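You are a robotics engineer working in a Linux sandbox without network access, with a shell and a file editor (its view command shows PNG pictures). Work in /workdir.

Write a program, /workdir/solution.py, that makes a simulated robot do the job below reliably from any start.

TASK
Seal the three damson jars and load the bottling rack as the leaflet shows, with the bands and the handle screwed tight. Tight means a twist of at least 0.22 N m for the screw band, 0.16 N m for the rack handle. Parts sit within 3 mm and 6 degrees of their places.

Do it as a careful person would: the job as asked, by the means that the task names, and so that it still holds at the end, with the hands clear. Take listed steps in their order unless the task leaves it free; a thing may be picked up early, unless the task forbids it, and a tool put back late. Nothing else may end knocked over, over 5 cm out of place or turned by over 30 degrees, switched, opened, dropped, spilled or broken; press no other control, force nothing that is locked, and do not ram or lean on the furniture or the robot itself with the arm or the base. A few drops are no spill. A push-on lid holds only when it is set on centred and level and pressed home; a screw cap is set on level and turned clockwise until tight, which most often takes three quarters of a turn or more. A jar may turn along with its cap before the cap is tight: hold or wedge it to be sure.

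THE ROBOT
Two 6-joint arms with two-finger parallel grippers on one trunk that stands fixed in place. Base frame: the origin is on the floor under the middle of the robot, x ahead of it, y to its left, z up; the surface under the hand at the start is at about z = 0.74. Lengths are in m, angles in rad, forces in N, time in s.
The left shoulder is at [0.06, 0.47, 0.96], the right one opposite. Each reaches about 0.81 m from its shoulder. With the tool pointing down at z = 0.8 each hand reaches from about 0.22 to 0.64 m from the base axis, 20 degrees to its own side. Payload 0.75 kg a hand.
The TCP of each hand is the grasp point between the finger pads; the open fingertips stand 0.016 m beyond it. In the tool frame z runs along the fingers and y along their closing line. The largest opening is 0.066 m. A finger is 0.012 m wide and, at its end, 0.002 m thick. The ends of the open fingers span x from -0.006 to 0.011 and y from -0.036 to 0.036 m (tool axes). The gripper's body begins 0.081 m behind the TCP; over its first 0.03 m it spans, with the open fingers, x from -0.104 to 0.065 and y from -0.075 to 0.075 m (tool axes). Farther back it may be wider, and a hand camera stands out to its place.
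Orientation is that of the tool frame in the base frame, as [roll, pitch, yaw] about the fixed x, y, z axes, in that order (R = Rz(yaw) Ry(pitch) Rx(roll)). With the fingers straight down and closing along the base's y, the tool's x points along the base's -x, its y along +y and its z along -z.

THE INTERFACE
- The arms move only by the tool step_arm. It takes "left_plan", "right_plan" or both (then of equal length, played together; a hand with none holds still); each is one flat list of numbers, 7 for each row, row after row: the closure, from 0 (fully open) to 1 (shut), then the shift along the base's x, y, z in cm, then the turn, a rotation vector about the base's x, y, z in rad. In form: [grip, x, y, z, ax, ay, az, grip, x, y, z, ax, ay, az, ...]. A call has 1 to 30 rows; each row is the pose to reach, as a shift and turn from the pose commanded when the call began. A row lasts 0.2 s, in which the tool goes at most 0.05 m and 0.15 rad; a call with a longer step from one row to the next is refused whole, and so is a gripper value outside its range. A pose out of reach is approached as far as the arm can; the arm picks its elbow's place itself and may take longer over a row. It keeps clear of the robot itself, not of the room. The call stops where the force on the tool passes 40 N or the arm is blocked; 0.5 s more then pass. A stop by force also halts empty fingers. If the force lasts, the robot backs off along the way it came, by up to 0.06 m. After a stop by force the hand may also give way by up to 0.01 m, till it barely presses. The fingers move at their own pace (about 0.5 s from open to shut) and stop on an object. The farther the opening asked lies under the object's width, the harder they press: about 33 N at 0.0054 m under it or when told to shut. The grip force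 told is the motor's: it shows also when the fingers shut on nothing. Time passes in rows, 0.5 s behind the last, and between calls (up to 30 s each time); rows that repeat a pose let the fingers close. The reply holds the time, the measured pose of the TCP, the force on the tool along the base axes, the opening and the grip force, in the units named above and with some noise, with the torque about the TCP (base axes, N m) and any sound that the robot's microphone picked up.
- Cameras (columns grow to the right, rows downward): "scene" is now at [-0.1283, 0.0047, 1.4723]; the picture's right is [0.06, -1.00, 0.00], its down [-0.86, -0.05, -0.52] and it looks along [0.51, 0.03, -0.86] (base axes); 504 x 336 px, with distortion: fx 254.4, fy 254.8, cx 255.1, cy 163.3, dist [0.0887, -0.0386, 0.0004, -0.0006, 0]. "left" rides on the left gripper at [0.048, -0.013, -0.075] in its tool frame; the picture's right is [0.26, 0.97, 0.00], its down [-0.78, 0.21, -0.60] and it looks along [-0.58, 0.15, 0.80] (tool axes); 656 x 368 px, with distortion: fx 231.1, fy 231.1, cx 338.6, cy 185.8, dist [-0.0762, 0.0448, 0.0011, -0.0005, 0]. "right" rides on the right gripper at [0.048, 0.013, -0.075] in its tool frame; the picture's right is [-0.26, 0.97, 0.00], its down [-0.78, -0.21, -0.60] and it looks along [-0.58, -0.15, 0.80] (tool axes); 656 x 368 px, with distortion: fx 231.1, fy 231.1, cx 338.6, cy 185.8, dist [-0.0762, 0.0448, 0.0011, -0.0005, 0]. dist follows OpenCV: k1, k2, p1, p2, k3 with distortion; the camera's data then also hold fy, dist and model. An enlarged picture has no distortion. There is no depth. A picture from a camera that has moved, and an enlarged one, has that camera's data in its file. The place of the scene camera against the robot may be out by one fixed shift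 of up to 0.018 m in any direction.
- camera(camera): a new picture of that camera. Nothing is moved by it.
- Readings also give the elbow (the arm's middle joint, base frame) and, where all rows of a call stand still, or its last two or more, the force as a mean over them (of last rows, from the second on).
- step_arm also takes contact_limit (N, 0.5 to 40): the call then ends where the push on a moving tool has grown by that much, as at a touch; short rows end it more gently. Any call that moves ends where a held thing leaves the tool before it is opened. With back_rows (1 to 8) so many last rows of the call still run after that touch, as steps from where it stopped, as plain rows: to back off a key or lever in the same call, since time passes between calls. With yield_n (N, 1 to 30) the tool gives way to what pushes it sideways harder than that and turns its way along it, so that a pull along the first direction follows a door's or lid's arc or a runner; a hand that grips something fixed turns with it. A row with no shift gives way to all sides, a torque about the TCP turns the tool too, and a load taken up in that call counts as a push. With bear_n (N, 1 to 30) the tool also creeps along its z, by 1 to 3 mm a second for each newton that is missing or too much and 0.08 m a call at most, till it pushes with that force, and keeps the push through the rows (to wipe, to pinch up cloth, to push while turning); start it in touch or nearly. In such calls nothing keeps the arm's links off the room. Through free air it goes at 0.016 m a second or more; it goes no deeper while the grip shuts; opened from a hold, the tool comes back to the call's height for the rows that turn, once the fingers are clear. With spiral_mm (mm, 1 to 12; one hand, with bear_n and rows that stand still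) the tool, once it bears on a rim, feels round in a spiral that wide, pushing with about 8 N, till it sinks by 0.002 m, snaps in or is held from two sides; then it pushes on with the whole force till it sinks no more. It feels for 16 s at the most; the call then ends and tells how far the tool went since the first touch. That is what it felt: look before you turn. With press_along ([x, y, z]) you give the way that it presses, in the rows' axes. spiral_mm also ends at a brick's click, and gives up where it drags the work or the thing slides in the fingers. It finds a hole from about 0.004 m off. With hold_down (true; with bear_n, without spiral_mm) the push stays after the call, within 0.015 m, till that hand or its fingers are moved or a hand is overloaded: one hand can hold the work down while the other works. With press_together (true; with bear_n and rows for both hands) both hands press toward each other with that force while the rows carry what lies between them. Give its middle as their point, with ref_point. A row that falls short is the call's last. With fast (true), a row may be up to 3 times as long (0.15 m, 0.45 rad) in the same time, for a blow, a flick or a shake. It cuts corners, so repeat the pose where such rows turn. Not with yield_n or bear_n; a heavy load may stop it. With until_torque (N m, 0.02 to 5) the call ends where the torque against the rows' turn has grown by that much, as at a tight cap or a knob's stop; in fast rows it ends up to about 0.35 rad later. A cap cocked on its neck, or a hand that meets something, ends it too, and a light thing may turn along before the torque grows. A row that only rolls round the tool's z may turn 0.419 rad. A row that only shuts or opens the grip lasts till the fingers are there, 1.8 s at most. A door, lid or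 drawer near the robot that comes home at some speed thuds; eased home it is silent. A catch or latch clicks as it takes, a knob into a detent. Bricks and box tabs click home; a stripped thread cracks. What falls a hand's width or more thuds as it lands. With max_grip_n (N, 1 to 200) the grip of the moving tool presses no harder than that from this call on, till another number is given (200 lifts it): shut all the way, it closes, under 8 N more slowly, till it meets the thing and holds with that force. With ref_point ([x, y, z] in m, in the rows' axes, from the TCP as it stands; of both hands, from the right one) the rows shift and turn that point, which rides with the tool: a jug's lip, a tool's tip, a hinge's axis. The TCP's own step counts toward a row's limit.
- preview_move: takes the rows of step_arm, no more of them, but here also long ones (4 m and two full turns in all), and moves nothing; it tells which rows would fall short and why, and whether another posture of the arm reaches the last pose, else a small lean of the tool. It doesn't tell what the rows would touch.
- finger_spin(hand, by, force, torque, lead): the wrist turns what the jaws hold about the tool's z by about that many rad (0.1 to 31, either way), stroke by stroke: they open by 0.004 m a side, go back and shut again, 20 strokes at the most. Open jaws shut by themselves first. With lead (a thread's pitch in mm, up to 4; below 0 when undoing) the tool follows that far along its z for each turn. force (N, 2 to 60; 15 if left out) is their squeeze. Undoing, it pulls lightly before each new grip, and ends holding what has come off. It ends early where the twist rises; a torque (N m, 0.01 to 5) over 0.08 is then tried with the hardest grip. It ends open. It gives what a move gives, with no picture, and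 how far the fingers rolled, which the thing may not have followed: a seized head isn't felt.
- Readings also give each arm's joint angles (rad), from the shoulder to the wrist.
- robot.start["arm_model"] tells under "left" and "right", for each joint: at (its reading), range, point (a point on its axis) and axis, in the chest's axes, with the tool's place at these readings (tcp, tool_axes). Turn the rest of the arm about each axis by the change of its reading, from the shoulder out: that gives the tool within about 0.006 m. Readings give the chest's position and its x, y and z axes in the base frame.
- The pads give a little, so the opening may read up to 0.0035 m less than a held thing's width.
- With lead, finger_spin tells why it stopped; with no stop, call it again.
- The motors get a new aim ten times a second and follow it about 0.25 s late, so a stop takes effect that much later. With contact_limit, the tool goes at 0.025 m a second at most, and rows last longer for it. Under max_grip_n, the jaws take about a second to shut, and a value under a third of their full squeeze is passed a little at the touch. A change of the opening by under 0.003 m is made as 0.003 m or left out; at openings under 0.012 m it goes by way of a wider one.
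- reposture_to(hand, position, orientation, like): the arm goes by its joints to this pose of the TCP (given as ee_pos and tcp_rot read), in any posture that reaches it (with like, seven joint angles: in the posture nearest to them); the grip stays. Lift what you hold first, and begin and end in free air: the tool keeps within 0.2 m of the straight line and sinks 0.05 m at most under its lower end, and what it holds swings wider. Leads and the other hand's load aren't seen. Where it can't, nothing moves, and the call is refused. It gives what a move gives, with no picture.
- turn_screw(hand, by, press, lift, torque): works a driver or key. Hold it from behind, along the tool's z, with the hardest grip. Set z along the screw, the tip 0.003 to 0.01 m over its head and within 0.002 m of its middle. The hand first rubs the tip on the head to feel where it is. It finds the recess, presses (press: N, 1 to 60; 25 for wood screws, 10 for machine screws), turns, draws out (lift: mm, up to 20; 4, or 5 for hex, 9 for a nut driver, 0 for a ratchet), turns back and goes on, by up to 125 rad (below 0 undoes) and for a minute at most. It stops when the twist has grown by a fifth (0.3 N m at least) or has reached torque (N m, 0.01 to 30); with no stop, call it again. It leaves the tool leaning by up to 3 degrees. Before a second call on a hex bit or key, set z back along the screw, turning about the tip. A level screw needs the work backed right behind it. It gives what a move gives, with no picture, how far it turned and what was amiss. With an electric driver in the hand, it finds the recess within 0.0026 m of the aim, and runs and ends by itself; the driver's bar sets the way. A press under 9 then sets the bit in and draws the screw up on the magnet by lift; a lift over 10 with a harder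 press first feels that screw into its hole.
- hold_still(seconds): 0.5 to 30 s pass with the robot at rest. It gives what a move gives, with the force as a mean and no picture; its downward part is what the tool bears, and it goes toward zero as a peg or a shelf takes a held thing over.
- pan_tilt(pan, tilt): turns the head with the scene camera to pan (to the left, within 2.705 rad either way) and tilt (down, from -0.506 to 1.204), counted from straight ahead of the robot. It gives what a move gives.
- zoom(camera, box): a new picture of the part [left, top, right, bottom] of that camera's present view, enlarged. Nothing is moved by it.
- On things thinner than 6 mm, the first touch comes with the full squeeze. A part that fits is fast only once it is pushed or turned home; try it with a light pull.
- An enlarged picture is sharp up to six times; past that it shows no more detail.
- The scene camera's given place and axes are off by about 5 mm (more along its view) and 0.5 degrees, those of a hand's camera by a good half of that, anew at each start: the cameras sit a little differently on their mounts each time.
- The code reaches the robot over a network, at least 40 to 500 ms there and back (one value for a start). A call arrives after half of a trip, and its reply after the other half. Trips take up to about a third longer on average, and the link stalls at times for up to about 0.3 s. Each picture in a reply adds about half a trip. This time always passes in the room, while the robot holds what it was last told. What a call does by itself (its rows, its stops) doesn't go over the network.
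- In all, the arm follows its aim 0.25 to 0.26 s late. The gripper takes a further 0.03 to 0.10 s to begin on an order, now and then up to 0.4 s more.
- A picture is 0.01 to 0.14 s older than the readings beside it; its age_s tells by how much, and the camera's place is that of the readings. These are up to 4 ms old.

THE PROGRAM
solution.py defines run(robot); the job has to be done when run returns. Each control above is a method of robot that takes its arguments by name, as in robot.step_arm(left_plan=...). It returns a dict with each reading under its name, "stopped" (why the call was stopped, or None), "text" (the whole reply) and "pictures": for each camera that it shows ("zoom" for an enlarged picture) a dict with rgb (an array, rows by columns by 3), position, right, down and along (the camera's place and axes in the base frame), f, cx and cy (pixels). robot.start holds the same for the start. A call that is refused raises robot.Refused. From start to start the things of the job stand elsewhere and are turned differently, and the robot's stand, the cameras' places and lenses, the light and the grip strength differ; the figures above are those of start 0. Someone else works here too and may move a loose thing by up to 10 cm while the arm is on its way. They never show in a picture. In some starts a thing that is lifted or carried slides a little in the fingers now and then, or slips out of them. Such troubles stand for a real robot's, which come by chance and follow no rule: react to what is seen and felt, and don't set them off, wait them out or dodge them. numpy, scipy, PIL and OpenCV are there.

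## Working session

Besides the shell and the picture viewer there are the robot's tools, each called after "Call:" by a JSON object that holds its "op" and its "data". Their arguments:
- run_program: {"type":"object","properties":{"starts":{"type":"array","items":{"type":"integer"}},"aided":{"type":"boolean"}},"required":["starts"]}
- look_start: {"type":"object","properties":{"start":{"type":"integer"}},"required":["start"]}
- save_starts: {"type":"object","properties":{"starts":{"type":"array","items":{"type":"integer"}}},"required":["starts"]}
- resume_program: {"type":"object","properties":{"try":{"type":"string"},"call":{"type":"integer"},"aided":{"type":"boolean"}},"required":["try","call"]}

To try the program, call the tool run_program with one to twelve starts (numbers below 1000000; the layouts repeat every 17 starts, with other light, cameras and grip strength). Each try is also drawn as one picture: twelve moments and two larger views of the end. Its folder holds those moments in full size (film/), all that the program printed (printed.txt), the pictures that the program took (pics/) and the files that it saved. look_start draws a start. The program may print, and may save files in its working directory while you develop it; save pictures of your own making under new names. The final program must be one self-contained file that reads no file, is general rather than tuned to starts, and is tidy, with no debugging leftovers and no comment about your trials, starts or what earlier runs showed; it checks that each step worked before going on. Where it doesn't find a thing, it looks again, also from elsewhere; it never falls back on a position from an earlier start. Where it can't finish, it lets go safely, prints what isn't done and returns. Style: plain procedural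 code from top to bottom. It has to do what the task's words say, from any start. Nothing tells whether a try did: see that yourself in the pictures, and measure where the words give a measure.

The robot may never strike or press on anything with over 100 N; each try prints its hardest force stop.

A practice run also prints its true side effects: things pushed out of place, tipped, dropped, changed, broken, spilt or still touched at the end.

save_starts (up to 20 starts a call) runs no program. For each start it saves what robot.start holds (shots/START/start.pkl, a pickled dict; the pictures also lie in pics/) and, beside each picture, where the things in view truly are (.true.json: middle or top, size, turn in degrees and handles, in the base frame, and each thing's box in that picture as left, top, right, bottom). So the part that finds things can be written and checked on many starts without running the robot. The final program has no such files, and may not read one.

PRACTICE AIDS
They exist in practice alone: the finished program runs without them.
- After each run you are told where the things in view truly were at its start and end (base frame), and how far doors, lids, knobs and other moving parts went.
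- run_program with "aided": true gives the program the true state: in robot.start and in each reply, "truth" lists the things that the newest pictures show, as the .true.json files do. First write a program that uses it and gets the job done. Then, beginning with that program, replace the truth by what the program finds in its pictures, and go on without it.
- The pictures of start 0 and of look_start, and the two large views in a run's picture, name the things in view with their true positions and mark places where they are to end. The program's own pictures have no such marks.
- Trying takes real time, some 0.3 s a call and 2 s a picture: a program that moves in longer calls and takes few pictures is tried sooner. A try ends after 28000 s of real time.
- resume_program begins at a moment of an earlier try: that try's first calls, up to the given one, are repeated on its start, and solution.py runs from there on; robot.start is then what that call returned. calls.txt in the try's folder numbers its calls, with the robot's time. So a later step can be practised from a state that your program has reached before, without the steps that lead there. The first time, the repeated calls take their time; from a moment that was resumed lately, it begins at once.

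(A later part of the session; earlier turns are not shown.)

View /workdir/tmp/a.png

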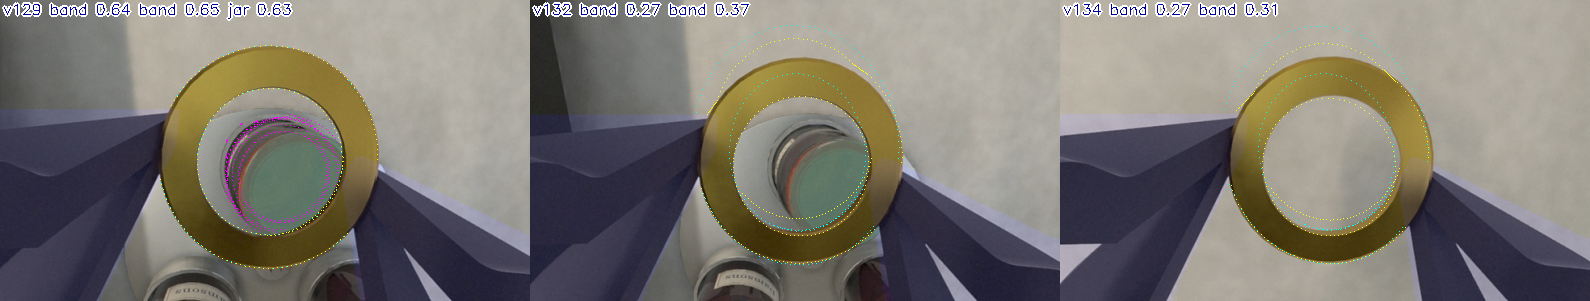

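```bash
cd /workdir && wc -l src/*.py dev/*.py && cat src/a_core.py src/c_vision.py
```

```text
   180 src/a_core.py
   296 src/c_vision.py
   173 src/d_motion.py
   155 src/e_space.py
   197 src/f_look.py
   375 src/g_find.py
   288 src/h_plan.py
   190 src/i_hands.py
   234 src/j_steps.py
    99 src/k_main.py
    14 dev/data.py
   129 dev/dbg.py
    18 dev/e0.py
    45 dev/fit0.py
    53 dev/kin.py
     4 dev/resume.py
    34 dev/t1.py
    18 dev/t10.py
    25 dev/t11.py
    34 dev/t2.py
    43 dev/t3.py
    28 dev/t4.py
    76 dev/t5.py
    12 dev/t6.py
    13 dev/t7.py
    17 dev/t8.py
     6 dev/t9.py
    37 dev/vis.py
    38 dev/x.py
  2831 total
"""Seal three damson jars and load the bottling rack as the leaflet shows."""
import itertools

import cv2
import numpy as np
from scipy.optimize import least_squares
from scipy.spatial.transform import Rotation

# ---------------------------------------------------------------- geometry

TABLE = 0.74
UP = np.array([0.0, 0.0, 1.0])
EYE = np.eye(3)
DOWN = np.diag([-1.0, 1.0, -1.0])


def norm(v):
    return float(np.linalg.norm(v))


def unit(v):
    return np.asarray(v, float) / max(norm(v), 1e-12)


def cross(a, b):
    return np.array([a[1] * b[2] - a[2] * b[1], a[2] * b[0] - a[0] * b[2], a[0] * b[1] - a[1] * b[0]])


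def rx(a):
    c, s = np.cos(a), np.sin(a)
    return np.array([[1, 0, 0], [0, c, -s], [0, s, c]])


def ry(a):
    c, s = np.cos(a), np.sin(a)
    return np.array([[c, 0, s], [0, 1, 0], [-s, 0, c]])


def rz(a):
    c, s = np.cos(a), np.sin(a)
    return np.array([[c, -s, 0], [s, c, 0], [0, 0, 1]])


def turn(v):
    """The rotation matrix of a rotation vector."""
    return cv2.Rodrigues(np.asarray(v, float))[0]


def turn_of(R):
    """The rotation vector of a rotation matrix."""
    return Rotation.from_matrix(R).as_rotvec()


def angle(a, b):
    return float(np.arctan2(norm(cross(a, b)), np.dot(a, b)))


def swing(a, b):
    """The smallest rotation that takes direction a to direction b."""
    axis = cross(a, b)
    if norm(axis) < 1e-9:
        axis = cross(a, [0.6, 0.7, 0.3])
    return turn(unit(axis) * angle(a, b))


def heading(a):
    return np.array([np.cos(a), np.sin(a), 0.0])


def compose(a, b):
    """Poses are (position, rotation) pairs; this is pose b, given in frame a, in a's own frame of reference."""
    return a[0] + a[1] @ b[0], a[1] @ b[1]


def invert(a):
    return -a[1].T @ a[0], a[1].T


def shifted(a, d):
    return a[0] + d, a[1]


# ---------------------------------------------------------------- the arms' kinematics

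SIDE = {"left": -1, "right": 1}
OTHER = {"left": "right", "right": "left"}
SHOULDER = {hand: np.array([0.06, -0.47 * s, 0.96]) for hand, s in SIDE.items()}
UPPER_ARM = np.array([0.05955, 0.0, 0.3])
FOREARM = 0.3
WRIST_TO_TCP = 0.1997
LINK_TO_TOOL = np.array([[0, 0, 1.0], [0, 1, 0], [-1, 0, 0]])
# Joint ranges that are used: the elbow stays bent and the wrist stays away from its straight, singular posture.
JOINT_MIN = np.array([-1.2, -1.1, 0.42, -2.9, 0.28, -2.97])
JOINT_MAX = np.array([1.7, 1.21, 2.9, 2.9, 2.12, 2.97])
MAX_OPENING = 0.066

ARM = {}


def chain(hand, q):
    """The nominal tool pose at joint angles q, with the joints' axes and a point on each."""
    s, base = SIDE[hand], SHOULDER[hand]
    waist = rz(s * q[0])
    upper = waist @ ry(q[1])
    fore = upper @ ry(q[2] - np.pi / 2)
    rolled = fore @ rx(s * q[3])
    palm = rolled @ ry(q[4]) @ rx(s * q[5])
    elbow = base + upper @ UPPER_ARM
    wrist = elbow + FOREARM * fore[:, 0]
    axes = np.array([s * UP, waist[:, 1], waist[:, 1], s * fore[:, 0], rolled[:, 1], s * palm[:, 0]])
    points = np.array([base, base, elbow, wrist, wrist, wrist])
    return wrist + WRIST_TO_TCP * palm[:, 0], palm @ LINK_TO_TOOL, axes, points


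def forward(hand, q):
    return chain(hand, q)[:2]


def inverse(hand, pose):
    """Joint angles for a nominal tool pose, or None where it is out of reach."""
    s, palm = SIDE[hand], pose[1] @ LINK_TO_TOOL.T
    w = pose[0] - WRIST_TO_TCP * palm[:, 0] - SHOULDER[hand]
    out, a, d = np.hypot(w[0], w[1]), norm(UPPER_ARM), norm(w)
    if not 0.05 < d < a + FOREARM - 1e-4:
        return None
    kink = np.arctan2(UPPER_ARM[0], UPPER_ARM[2])
    waist = np.arctan2(w[1], w[0])
    lift = np.arctan2(out, w[2]) - np.arccos((a * a + d * d - FOREARM ** 2) / (2 * a * d)) - kink
    bend = np.pi - np.arccos((a * a + FOREARM ** 2 - d * d) / (2 * a * FOREARM)) + kink
    M = (rz(waist) @ ry(lift + bend - np.pi / 2)).T @ palm
    return np.array([s * waist, lift, bend, s * np.arctan2(M[1, 0], -M[2, 0]),
                     np.arccos(np.clip(M[0, 0], -1, 1)), s * np.arctan2(M[0, 1], M[0, 2])])


def gravity_levers(q):
    """How hard the arm's weight pulls on each joint, as a lever arm in m."""
    pitch = q[1] + q[2] - np.pi / 2
    upper = UPPER_ARM[0] * np.cos(q[1]) + UPPER_ARM[2] * np.sin(q[1])
    palm = 0.03 * (np.cos(pitch) * np.cos(q[4]) - np.sin(pitch) * np.cos(q[3]) * np.sin(q[4]))
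    fore = 0.52 * FOREARM * np.cos(pitch) + palm
    twist = -0.03 * np.cos(pitch) * np.sin(q[3]) * np.sin(q[4])
    nod = 0.03 * (np.cos(pitch) * np.cos(q[3]) * np.cos(q[4]) - np.sin(pitch) * np.sin(q[4]))
    return np.array([0.0, 0.83 * upper + fore, fore, twist, nod, 0.0])


# An arm's errors: joint zeros (6), bending under its weight (6), base shift and turn (6), camera shift and turn (6).
ERROR_SPREAD = np.array([0.02, 0.02, 0.02, 0.03, 0.03, 0.04, 1e-6, 0.03, 0.06, 0.1, 0.1, 1e-6,
                         0.008, 0.008, 0.008, 0.01, 0.01, 0.01, 0.004, 0.004, 0.004, 0.008, 0.008, 0.008])


def camera_pose(hand, q, errors=None):
    """Where a hand's camera truly is when its arm reads q."""
    e = ARM[hand]["errors"] if errors is None else errors
    p, R = forward(hand, q + e[:6] + e[6:12] * gravity_levers(q))
    B = turn(e[15:18])
    flange = SHOULDER[hand] + e[12:15] + B @ (p - SHOULDER[hand]), B @ R
    mount = ARM[hand]["mount"]
    return compose(flange, (mount[0] + e[18:21], turn(e[21:24]) @ mount[1]))


def tool_pose(hand, q=None):
    """Where the fingers truly are when the arm reads q (by default: now)."""
    return compose(camera_pose(hand, ARM[hand]["q"] if q is None else q), ARM[hand]["fingers"])


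def joints_for(hand, pose, margin=0.0):
    """The readings at which the fingers truly have this pose, or None where the arm cannot take it."""
    e, mount = ARM[hand]["errors"], ARM[hand]["mount"]
    camera = compose(pose, invert(ARM[hand]["fingers"]))
    p, R = compose(camera, invert((mount[0] + e[18:21], turn(e[21:24]) @ mount[1])))
    B = turn(-e[15:18])
    q = inverse(hand, (SHOULDER[hand] + B @ (p - SHOULDER[hand] - e[12:15]), B @ R))
    if q is None:
        return None
    q = q - e[:6]
    q = q - e[6:12] * gravity_levers(q)
    q[5] = (q[5] + np.pi) % (2 * np.pi) - np.pi
    return q if (q > JOINT_MIN + margin).all() and (q < JOINT_MAX - margin).all() else None


# ---------------------------------------------------------------- the parts' shapes

def tube(r_out, z0, z1, edges="tbw", r_in=0.0, x=0.0, y=0.0):
    """A tube or cylinder, sizes in mm. Edges that show: t(op) and b(ottom) rims, T and B inner rims, w(all).

    A g among them marks glass, which hides only glass.
    """
    return (x / 1e3, y / 1e3, r_in / 1e3, r_out / 1e3, z0 / 1e3, z1 / 1e3, edges)


CUPS = [0.0662 * heading(np.pi / 2 + k * 2 * np.pi / 3) for k in range(3)]
SHAPE = {
    "rack": [tube(104.6, 0, 4, "t"), tube(13.8, 4, 20, "tw"), tube(3, 20, 34, "tw")]
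    + [tube(34.4, 4, 26, "tTw", 31.3, 1e3 * c[0], 1e3 * c[1]) for c in CUPS],
    "jar": [tube(30, 0, 64, "bwg"), tube(26, 64, 84, "g"), tube(20.2, 84, 92, "g"), tube(27.3, 3, 63, "w"),
            tube(23, 63, 81, "")],
    "ring": [tube(26, 0, 2.4, "tbTBw", 21)],
    "lid": [tube(26, 0, 9.2)],
    "band": [tube(30, 0, 21.4, "bBw", 28), tube(30, 21.4, 22.8, "tTB", 20.2)],
    "handle": [tube(13.3, 0, 3.9, "tbBw", 3.3), tube(7.5, 3.9, 95.2, "w"), tube(16.95, 95.2, 135, "tbTw", 4.1)],
    "thermometer": [tube(0.3, 0, 2, "b"), tube(1.3, 2, 4, ""), tube(2.5, 4, 85, "w"), tube(21, 85, 98)],
}
# Arcs that show on a jar's glass top: radius, height, from and to which angle off the viewer, darker inside (1) or out.
JAR_ARCS = [(20.0, 84.3, 0, 50, -1), (23.2, 80.7, 0, 150, 1), (26.7, 78.0, 0, 90, 1), (26.4, 80.4, 0, 30, -1),
            (25.9, 83.9, 30, 180, 1), (20.0, 91.9, 70, 180, 1), (20.6, 84.0, 135, 180, 1), (29.3, 65.3, 60, 115, 1)]
HEIGHT = {kind: max(t[5] for t in tubes) for kind, tubes in SHAPE.items()}
RADIUS = {kind: max(t[3] for t in tubes) for kind, tubes in SHAPE.items()}
SIZE = {kind: np.hypot(HEIGHT[kind], RADIUS[kind]) for kind in SHAPE}
# Parts that stand out by their colour are found by their outline in this mix of the log red, green and blue.
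TINT = {"ring": np.array([1.0, -1.0, 0.0]), "band": np.array([0.4, 0.6, -1.0]), "jar": np.array([-0.5, -0.4, -0.3])}


def middle(kind, pose):
    return pose[0] + pose[1][:, 2] * HEIGHT[kind] / 2


def opaque(kind):
    return [t for t in SHAPE[kind] if "g" not in t[6]]


def hidden(eye, points, tubes, slack=0.0003):
    """Which of the points lie behind one of the tubes, seen from eye (all in the tubes' frame)."""
    ray, out = points - eye, np.zeros(len(points), bool)
    a = ray[:, 0] ** 2 + ray[:, 1] ** 2 + 1e-18
    dz = np.where(np.abs(ray[:, 2]) < 1e-9, 1e-9, ray[:, 2])
    for x, y, r_in, r_out, z0, z1, _ in tubes:
        ox, oy = eye[0] - x, eye[1] - y
        b, c = ray[:, 0] * ox + ray[:, 1] * oy, ox * ox + oy * oy
        t0, t1 = (z0 + slack - eye[2]) / dz, (z1 - slack - eye[2]) / dz
        square = b * b - a * (c - (r_out - slack) ** 2)
        root = np.sqrt(np.maximum(square, 0))
        enter = np.maximum(np.maximum(np.minimum(t0, t1), 0), (-b - root) / a)
        leave = np.minimum(np.minimum(np.maximum(t0, t1), 1), (-b + root) / a)
        hit = (square > 0) & (enter < leave)
        if r_in > 0:
            square = b * b - a * (c - (r_in + slack) ** 2)
            root = np.sqrt(np.maximum(square, 0))
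            hit &= ~((square > 0) & ((-b - root) / a <= enter) & ((-b + root) / a >= leave))
        out |= hit
    return out


def outline(kind, pose, eye, step):
    """Points on the part's visible edges, a step apart, with their tangents and outward directions."""
    eye, layers = pose[1].T @ (eye - pose[0]), {}
    for x, y, r_in, r_out, z0, z1, edges in SHAPE[kind]:
        found = layers.setdefault("g" in edges, [np.zeros((0, 9))])
        for mark, r, z, cap, wall in (("t", r_out, z1, 1, 1), ("b", r_out, z0, -1, 1),
                                      ("T", r_in, z1, 1, -1), ("B", r_in, z0, -1, -1)):
            if mark in edges:
                a = np.linspace(0, 2 * np.pi, max(8, int(2 * np.pi * r / step)), endpoint=False)
                radial = np.stack([np.cos(a), np.sin(a), 0 * a], 1)
                P = [x, y, z] + r * radial
                rim = np.hstack([P, radial[:, [1, 0, 2]] * [-1, 1, 0], wall * radial + cap * UP])
                if kind in TINT:
                    rim = rim[cap * (eye[2] - z) * wall * ((eye - P) * radial).sum(1) < 0]
                found.append(rim)
        off = np.hypot(eye[0] - x, eye[1] - y)
        if "w" in edges and off > r_out:
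            n = max(1, int((z1 - z0) / step))
            heights = np.outer(z0 + (z1 - z0) * (np.arange(n) + 0.5) / n, UP)
            for sign in (-1, 1):
                radial = heading(np.arctan2(eye[1] - y, eye[0] - x) + sign * np.arccos(r_out / off))
                found.append(np.hstack([[x, y, 0] + r_out * radial + heights, np.tile(np.r_[UP, radial], (n, 1))]))
    layers = {glass: np.vstack(found) for glass, found in layers.items()}
    found = [P[~hidden(eye, P[:, :3], SHAPE[kind] if glass else opaque(kind))] for glass, P in layers.items()]
    for r, z, start, end, sign in JAR_ARCS if kind == "jar" else ():
        a = np.arange(np.radians(start), np.radians(end), 700 * step / r) + 350 * step / r
        a = np.arctan2(eye[1], eye[0]) + np.r_[a, -a]
        radial = np.stack([np.cos(a), np.sin(a), 0 * a], 1)
        found.append(np.hstack([(r * radial + z * UP) / 1e3, radial[:, [1, 0, 2]] * [-1, 1, 0], sign * radial]))
    found = np.vstack(found)
    return pose[0] + found[:, :3] @ pose[1].T, found[:, 3:6] @ pose[1].T, found[:, 6:] @ pose[1].T


# ---------------------------------------------------------------- pictures

def project(view, points):
    X = (np.asarray(points) - view["pose"][0]) @ view["pose"][1]
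    depth = np.maximum(X[..., 2], 1e-3)
    x, y = X[..., 0] / depth, X[..., 1] / depth
    if view["dist"] is not None:
        k1, k2, p1, p2, k3 = view["dist"]
        r2 = np.minimum(x * x + y * y, 4.0)
        k = 1 + r2 * (k1 + r2 * (k2 + r2 * k3))
        x, y = x * k + 2 * p1 * x * y + p2 * (r2 + 2 * x * x), y * k + p1 * (r2 + 2 * y * y) + 2 * p2 * x * y
    return np.stack([view["cx"] + view["fx"] * x, view["cy"] + view["fy"] * y], -1)


def read_view(picture):
    """A picture with its camera's data as read; "log" is its smoothed logarithm, "mask" what is not to be used."""
    u, _, vt = np.linalg.svd(np.stack([picture["right"], picture["down"], picture["along"]], 1))
    rgb = np.asarray(picture["rgb"])
    return {"rgb": rgb, "log": cv2.GaussianBlur(np.log(rgb.astype(np.float32) + 20), (0, 0), 0.8),
            "pose": (np.array(picture["position"], float), u @ vt), "mask": np.zeros(rgb.shape[:2], bool),
            "fx": picture["f"], "fy": picture.get("fy", picture["f"]), "cx": picture["cx"], "cy": picture["cy"],
            "dist": picture.get("dist")}


def in_view(view, pixels, border=3):
    rows, cols = view["mask"].shape
    u, v = pixels[..., 0], pixels[..., 1]
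    inside = (u > border) & (u < cols - 1 - border) & (v > border) & (v < rows - 1 - border)
    inside[inside] = ~view["mask"][v[inside].astype(int), u[inside].astype(int)]
    return inside


def pixel_size(view, point):
    """The length in m that one pixel covers at a point."""
    return max(0.03, (point - view["pose"][0]) @ view["pose"][1][:, 2]) / view["fx"]


def sample(image, pixels):
    pixels = pixels.astype(np.float32)
    return cv2.remap(image, pixels[..., 0], pixels[..., 1], cv2.INTER_LINEAR, borderMode=cv2.BORDER_REPLICATE)


def image_edges(view, P, tangent, outward):
    """Pixels of edge points, and the edges' outward normals in the picture."""
    p = project(view, P)
    along = project(view, P + 1e-4 * tangent) - p
    n = along[:, ::-1] * [1, -1] / (np.linalg.norm(along, axis=1)[:, None] + 1e-12)
    n *= np.where(((project(view, P + 1e-4 * outward) - p) * n).sum(1) < 0, -1, 1)[:, None]
    return p, n


def seen_edges(view, kind, pose, covers=(), spacing=5.0):
    """A part's edge points that no other part (covers: kind and pose) hides, with their pixels and normals."""
    eye = view["pose"][0]
    P, tangent, outward = outline(kind, pose, eye, max(spacing * pixel_size(view, pose[0]), 0.0008))
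    keep = (P - eye) @ view["pose"][1][:, 2] > 0.02
    for other, (p, R) in covers:
        keep &= ~hidden(R.T @ (eye - p), (P - p) @ R, opaque(other), -0.0003)
    return (P[keep],) + image_edges(view, P[keep], tangent[keep], outward[keep])


def nearest_edges(view, tint, p, n, reach):
    """For each pixel, the offset along its normal to the best edge within about reach pixels, and that edge's weight."""
    step = max(0.5, reach / 6)
    s = np.arange(-np.ceil(2 * reach / step) - 2, np.ceil(2 * reach / step) + 2.5) * step
    line = p[:, None] + s[:, None] * n[:, None]
    side = (n[:, ::-1] * [1, -1])[:, None]
    profile = sum(sample(view["log"], line + k * side) for k in (-1.2, 0, 1.2)) / 3
    rise = (profile[:, 2:] - profile[:, :-2]) / min(2 * step, 2.5)
    g = np.linalg.norm(rise, axis=2) if tint is None else np.maximum(-rise @ tint, 0) * 1.5
    peaks = (g[:, 1:-1] > g[:, :-2]) & (g[:, 1:-1] >= g[:, 2:])
    score = np.sqrt(np.minimum(g[:, 1:-1], 0.3)) * peaks * np.exp(-0.5 * (s[2:-2] / reach) ** 2)
    i, rows = score.argmax(1) + 1, np.arange(len(g))
    a, b, c = g[rows, i - 1], g[rows, i], g[rows, i + 1]
    real = score.max(1) > 0
    offset = s[i + 1] + step * 0.5 * (a - c) / np.minimum(a - 2 * b + c, -1e-9) * real
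    return offset, np.clip((b - 0.012) / 0.05, 0, 1) * real


def edge_field(view, tint, blur):
    """Two images that tell each pixel's edge direction, weighted by how distinct the edge is."""
    key = (None if tint is None else tuple(tint), round(blur, 1))
    if key not in view:
        image = view["log"] if tint is None else (view["log"] @ tint.astype(np.float32))[..., None]
        gy, gx = np.gradient(image, axis=(0, 1))
        xx, yy, xy = (gx * gx).sum(2), (gy * gy).sum(2), (gx * gy).sum(2)
        if tint is None:
            shading = sum(np.square(cv2.GaussianBlur(g, (0, 0), 3)).sum(2) for g in (gx, gy))
            field = np.dstack([xx - yy, 2 * xy]) / (xx + yy + 3 * shading + 0.04 ** 2)[..., None]
        else:
            field = -np.dstack([gx, gy]) / np.sqrt(xx + yy + 0.08 ** 2)[..., None]
        field[view["mask"]] = 0
        field[[0, -1]] = field[:, [0, -1]] = 0
        view[key] = cv2.GaussianBlur(field.astype(np.float32), (0, 0), blur)
    return view[key]


def edge_match(view, tint, pixels, n, blur):
    """How well edges with normals n lie on the picture's edges, summed, for each row of their pixels."""
    if tint is None:
        n = np.stack([n[:, 0] ** 2 - n[:, 1] ** 2, 2 * n[:, 0] * n[:, 1]], 1)
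    return np.einsum("spk,pk->s", sample(edge_field(view, tint, blur), pixels), n)


def moved(pose, centre, motion):
    """The pose after a motion: a shift and a rotation vector about centre."""
    R = turn(motion[3:])
    return centre + motion[:3] + R @ (pose[0] - centre), R @ pose[1]


def match_shifts(view, parts, shifts, stride, covers, spacing=8.0):
    """How well the parts' edges lie on the picture's after each of the shifts, which are a stride (pixels) apart."""
    score, count = np.zeros(len(shifts)), 1
    for i, (kind, pose) in enumerate(parts):
        P, p, n = seen_edges(view, kind, pose, list(covers) + parts[:i] + parts[i + 1:], spacing)
        if len(p):
            flow = (project(view, P + 1e-3 * EYE[:, None]) - p).reshape(3, -1) / 1e-3
            score += edge_match(view, TINT.get(kind), p + (shifts @ flow).reshape(len(shifts), -1, 2), n, 0.6 * stride)
            count += len(p)
    return score / count


def slide(view, parts, centre, spread, motion, reach, depth, covers, rolls):
    """Search a grid around motion, reach across the line of sight and depth along it, for the best matches of edges."""
    size, (eye, axes), now = pixel_size(view, centre), view["pose"], centre + motion[:3]
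    stride = max(0.7, reach / size / 11)
    steps = np.arange(-np.ceil(reach / size / stride), np.ceil(reach / size / stride) + 1) * stride
    ray, freedom = unit(now - eye), np.diag(np.square(spread[:3]))
    to_pixels = (project(view, now + 1e-3 * EYE) - project(view, now)).T / 1e-3
    across = freedom @ to_pixels.T @ np.linalg.inv(to_pixels @ freedom @ to_pixels.T)
    depths = np.linspace(-depth, depth, 5) if depth > 2 * stride * size else [0.0]
    grid = np.stack(np.meshgrid(steps, steps, depths), -1).reshape(-1, 3) @ np.vstack([across.T, ray])
    peaks = []
    for roll in rolls:
        trial = np.r_[motion[:3], turn_of(turn(roll * (UP if spread[3] < spread[5] else ray)) @ turn(motion[3:]))]
        score = match_shifts(view, [(kind, moved(pose, centre, trial)) for kind, pose in parts], grid, stride, covers)
        score *= np.exp(-0.01 * np.square((motion[:3] + grid) / spread[:3]).sum(1))
        for _ in range(3):
            i = score.argmax()
            peaks.append((score[i], trial + np.r_[grid[i], 0, 0, 0]))
            apart = grid - grid[i]
            score[np.linalg.norm(apart - 0.8 * np.outer(apart @ ray, ray), axis=1) < 2.2 * stride * size] = -1
    peaks.sort(key=lambda peak: -peak[0])
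    return [motion for score, motion in peaks[:4] if score >= min(0.7 * peaks[0][0], peaks[0][0])]


def refine(edges_at, centre, spread, motion, reach):
    """Least squares for the motion that lays edges on the pictures'.

    edges_at(motion) lists (view, tint, points, pixels, normals); spread is the prior's (3 m, 3 rad); reach is in m.
    """
    prior, motion = np.diag(1 / np.square(spread)), np.array(motion, float)
    fit = {"motion": motion, "good": 0.0, "count": 0, "info": 0 * prior}
    for wide in list(reach * 0.75 ** np.arange(max(2, int(np.log(reach / 0.0002) / 0.29)))) + [0]:
        rows = []
        for view, tint, P, p, n in edges_at(motion):
            keep = in_view(view, p)
            if keep.any():
                P, p, n, size = P[keep], p[keep], n[keep], pixel_size(view, centre)
                floor = max(1.0, 0.0003 / size)
                width = max(floor, wide / size)
                offset, weight = nearest_edges(view, tint, p, n, width)
                J = np.stack([((project(view, P + 1e-4 * d) - p) * n).sum(1) for d in EYE], 1) / 1e-4
                J = np.hstack([J, np.cross(P - centre - motion[:3], J)])
                rows.append(np.column_stack([J / width, offset / width, weight, np.full(len(P), width / floor)]))
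        if not rows:
            return fit
        rows = np.vstack(rows)
        J, offset, weight, step = rows[:, :6], rows[:, 6], rows[:, 7], np.zeros(6)
        trust = min(1.0, 60 / len(rows)) / 0.4 ** 2
        for _ in range(4):
            w = trust * weight / (1 + ((offset - J @ step) / 0.5) ** 2)
            info = (J * w[:, None]).T @ J
            step = np.linalg.solve(info + prior, J.T @ (w * offset) - prior @ motion)
        motion = np.r_[motion[:3] + step[:3], turn_of(turn(step[3:]) @ turn(motion[3:]))]
        good = float(np.mean((np.abs(offset - J @ step) * rows[:, 8] < 0.9) * np.minimum(1, 2 * weight)))
        fit = {"motion": motion, "good": good, "count": len(rows), "info": info}
    return fit


def align(views, parts, spread, search=0.0, covers=(), reach=0.001, roll=0.0):
    """Fit parts (kind and pose), moving as one body, to the views; fit["pose"] is that of the first part.

    They may be off by search (m) and roll (rad) as a whole, and after that their edges by reach (m).
    """
    centre = middle(*parts[0])

    def edges_at(motion):
        now = [(k, moved(pose, centre, motion)) for k, pose in parts]
        return [(view, TINT.get(k)) + seen_edges(view, k, pose, list(covers) + now[:i] + now[i + 1:])
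                for view in views for i, (k, pose) in enumerate(now)]

    starts, spread, rolls = [np.zeros(6)], np.array(spread), np.linspace(-roll, roll, 5 if roll else 1)
    if search:
        depth = min(0.016, 2 / norm(unit(centre - views[0]["pose"][0]) / spread[:3]))
        starts = [slide(views[0], parts, centre, spread, rough, 0.3 * search, 0.6 * depth, covers, 0.3 * rolls)[0]
                  for rough in slide(views[0], parts, centre, spread, starts[0], search, depth, covers, rolls)]
    fit = max((refine(edges_at, centre, spread, start, max(reach, search / 25)) for start in starts),
              key=lambda fit: fit["good"] * fit["count"] ** 0.3 - 0.02 * norm(fit["motion"] / spread) ** 2)
    fit["pose"], fit["centre"] = moved(parts[0][1], centre, fit["motion"]), centre + fit["motion"][:3]
    return fit
```

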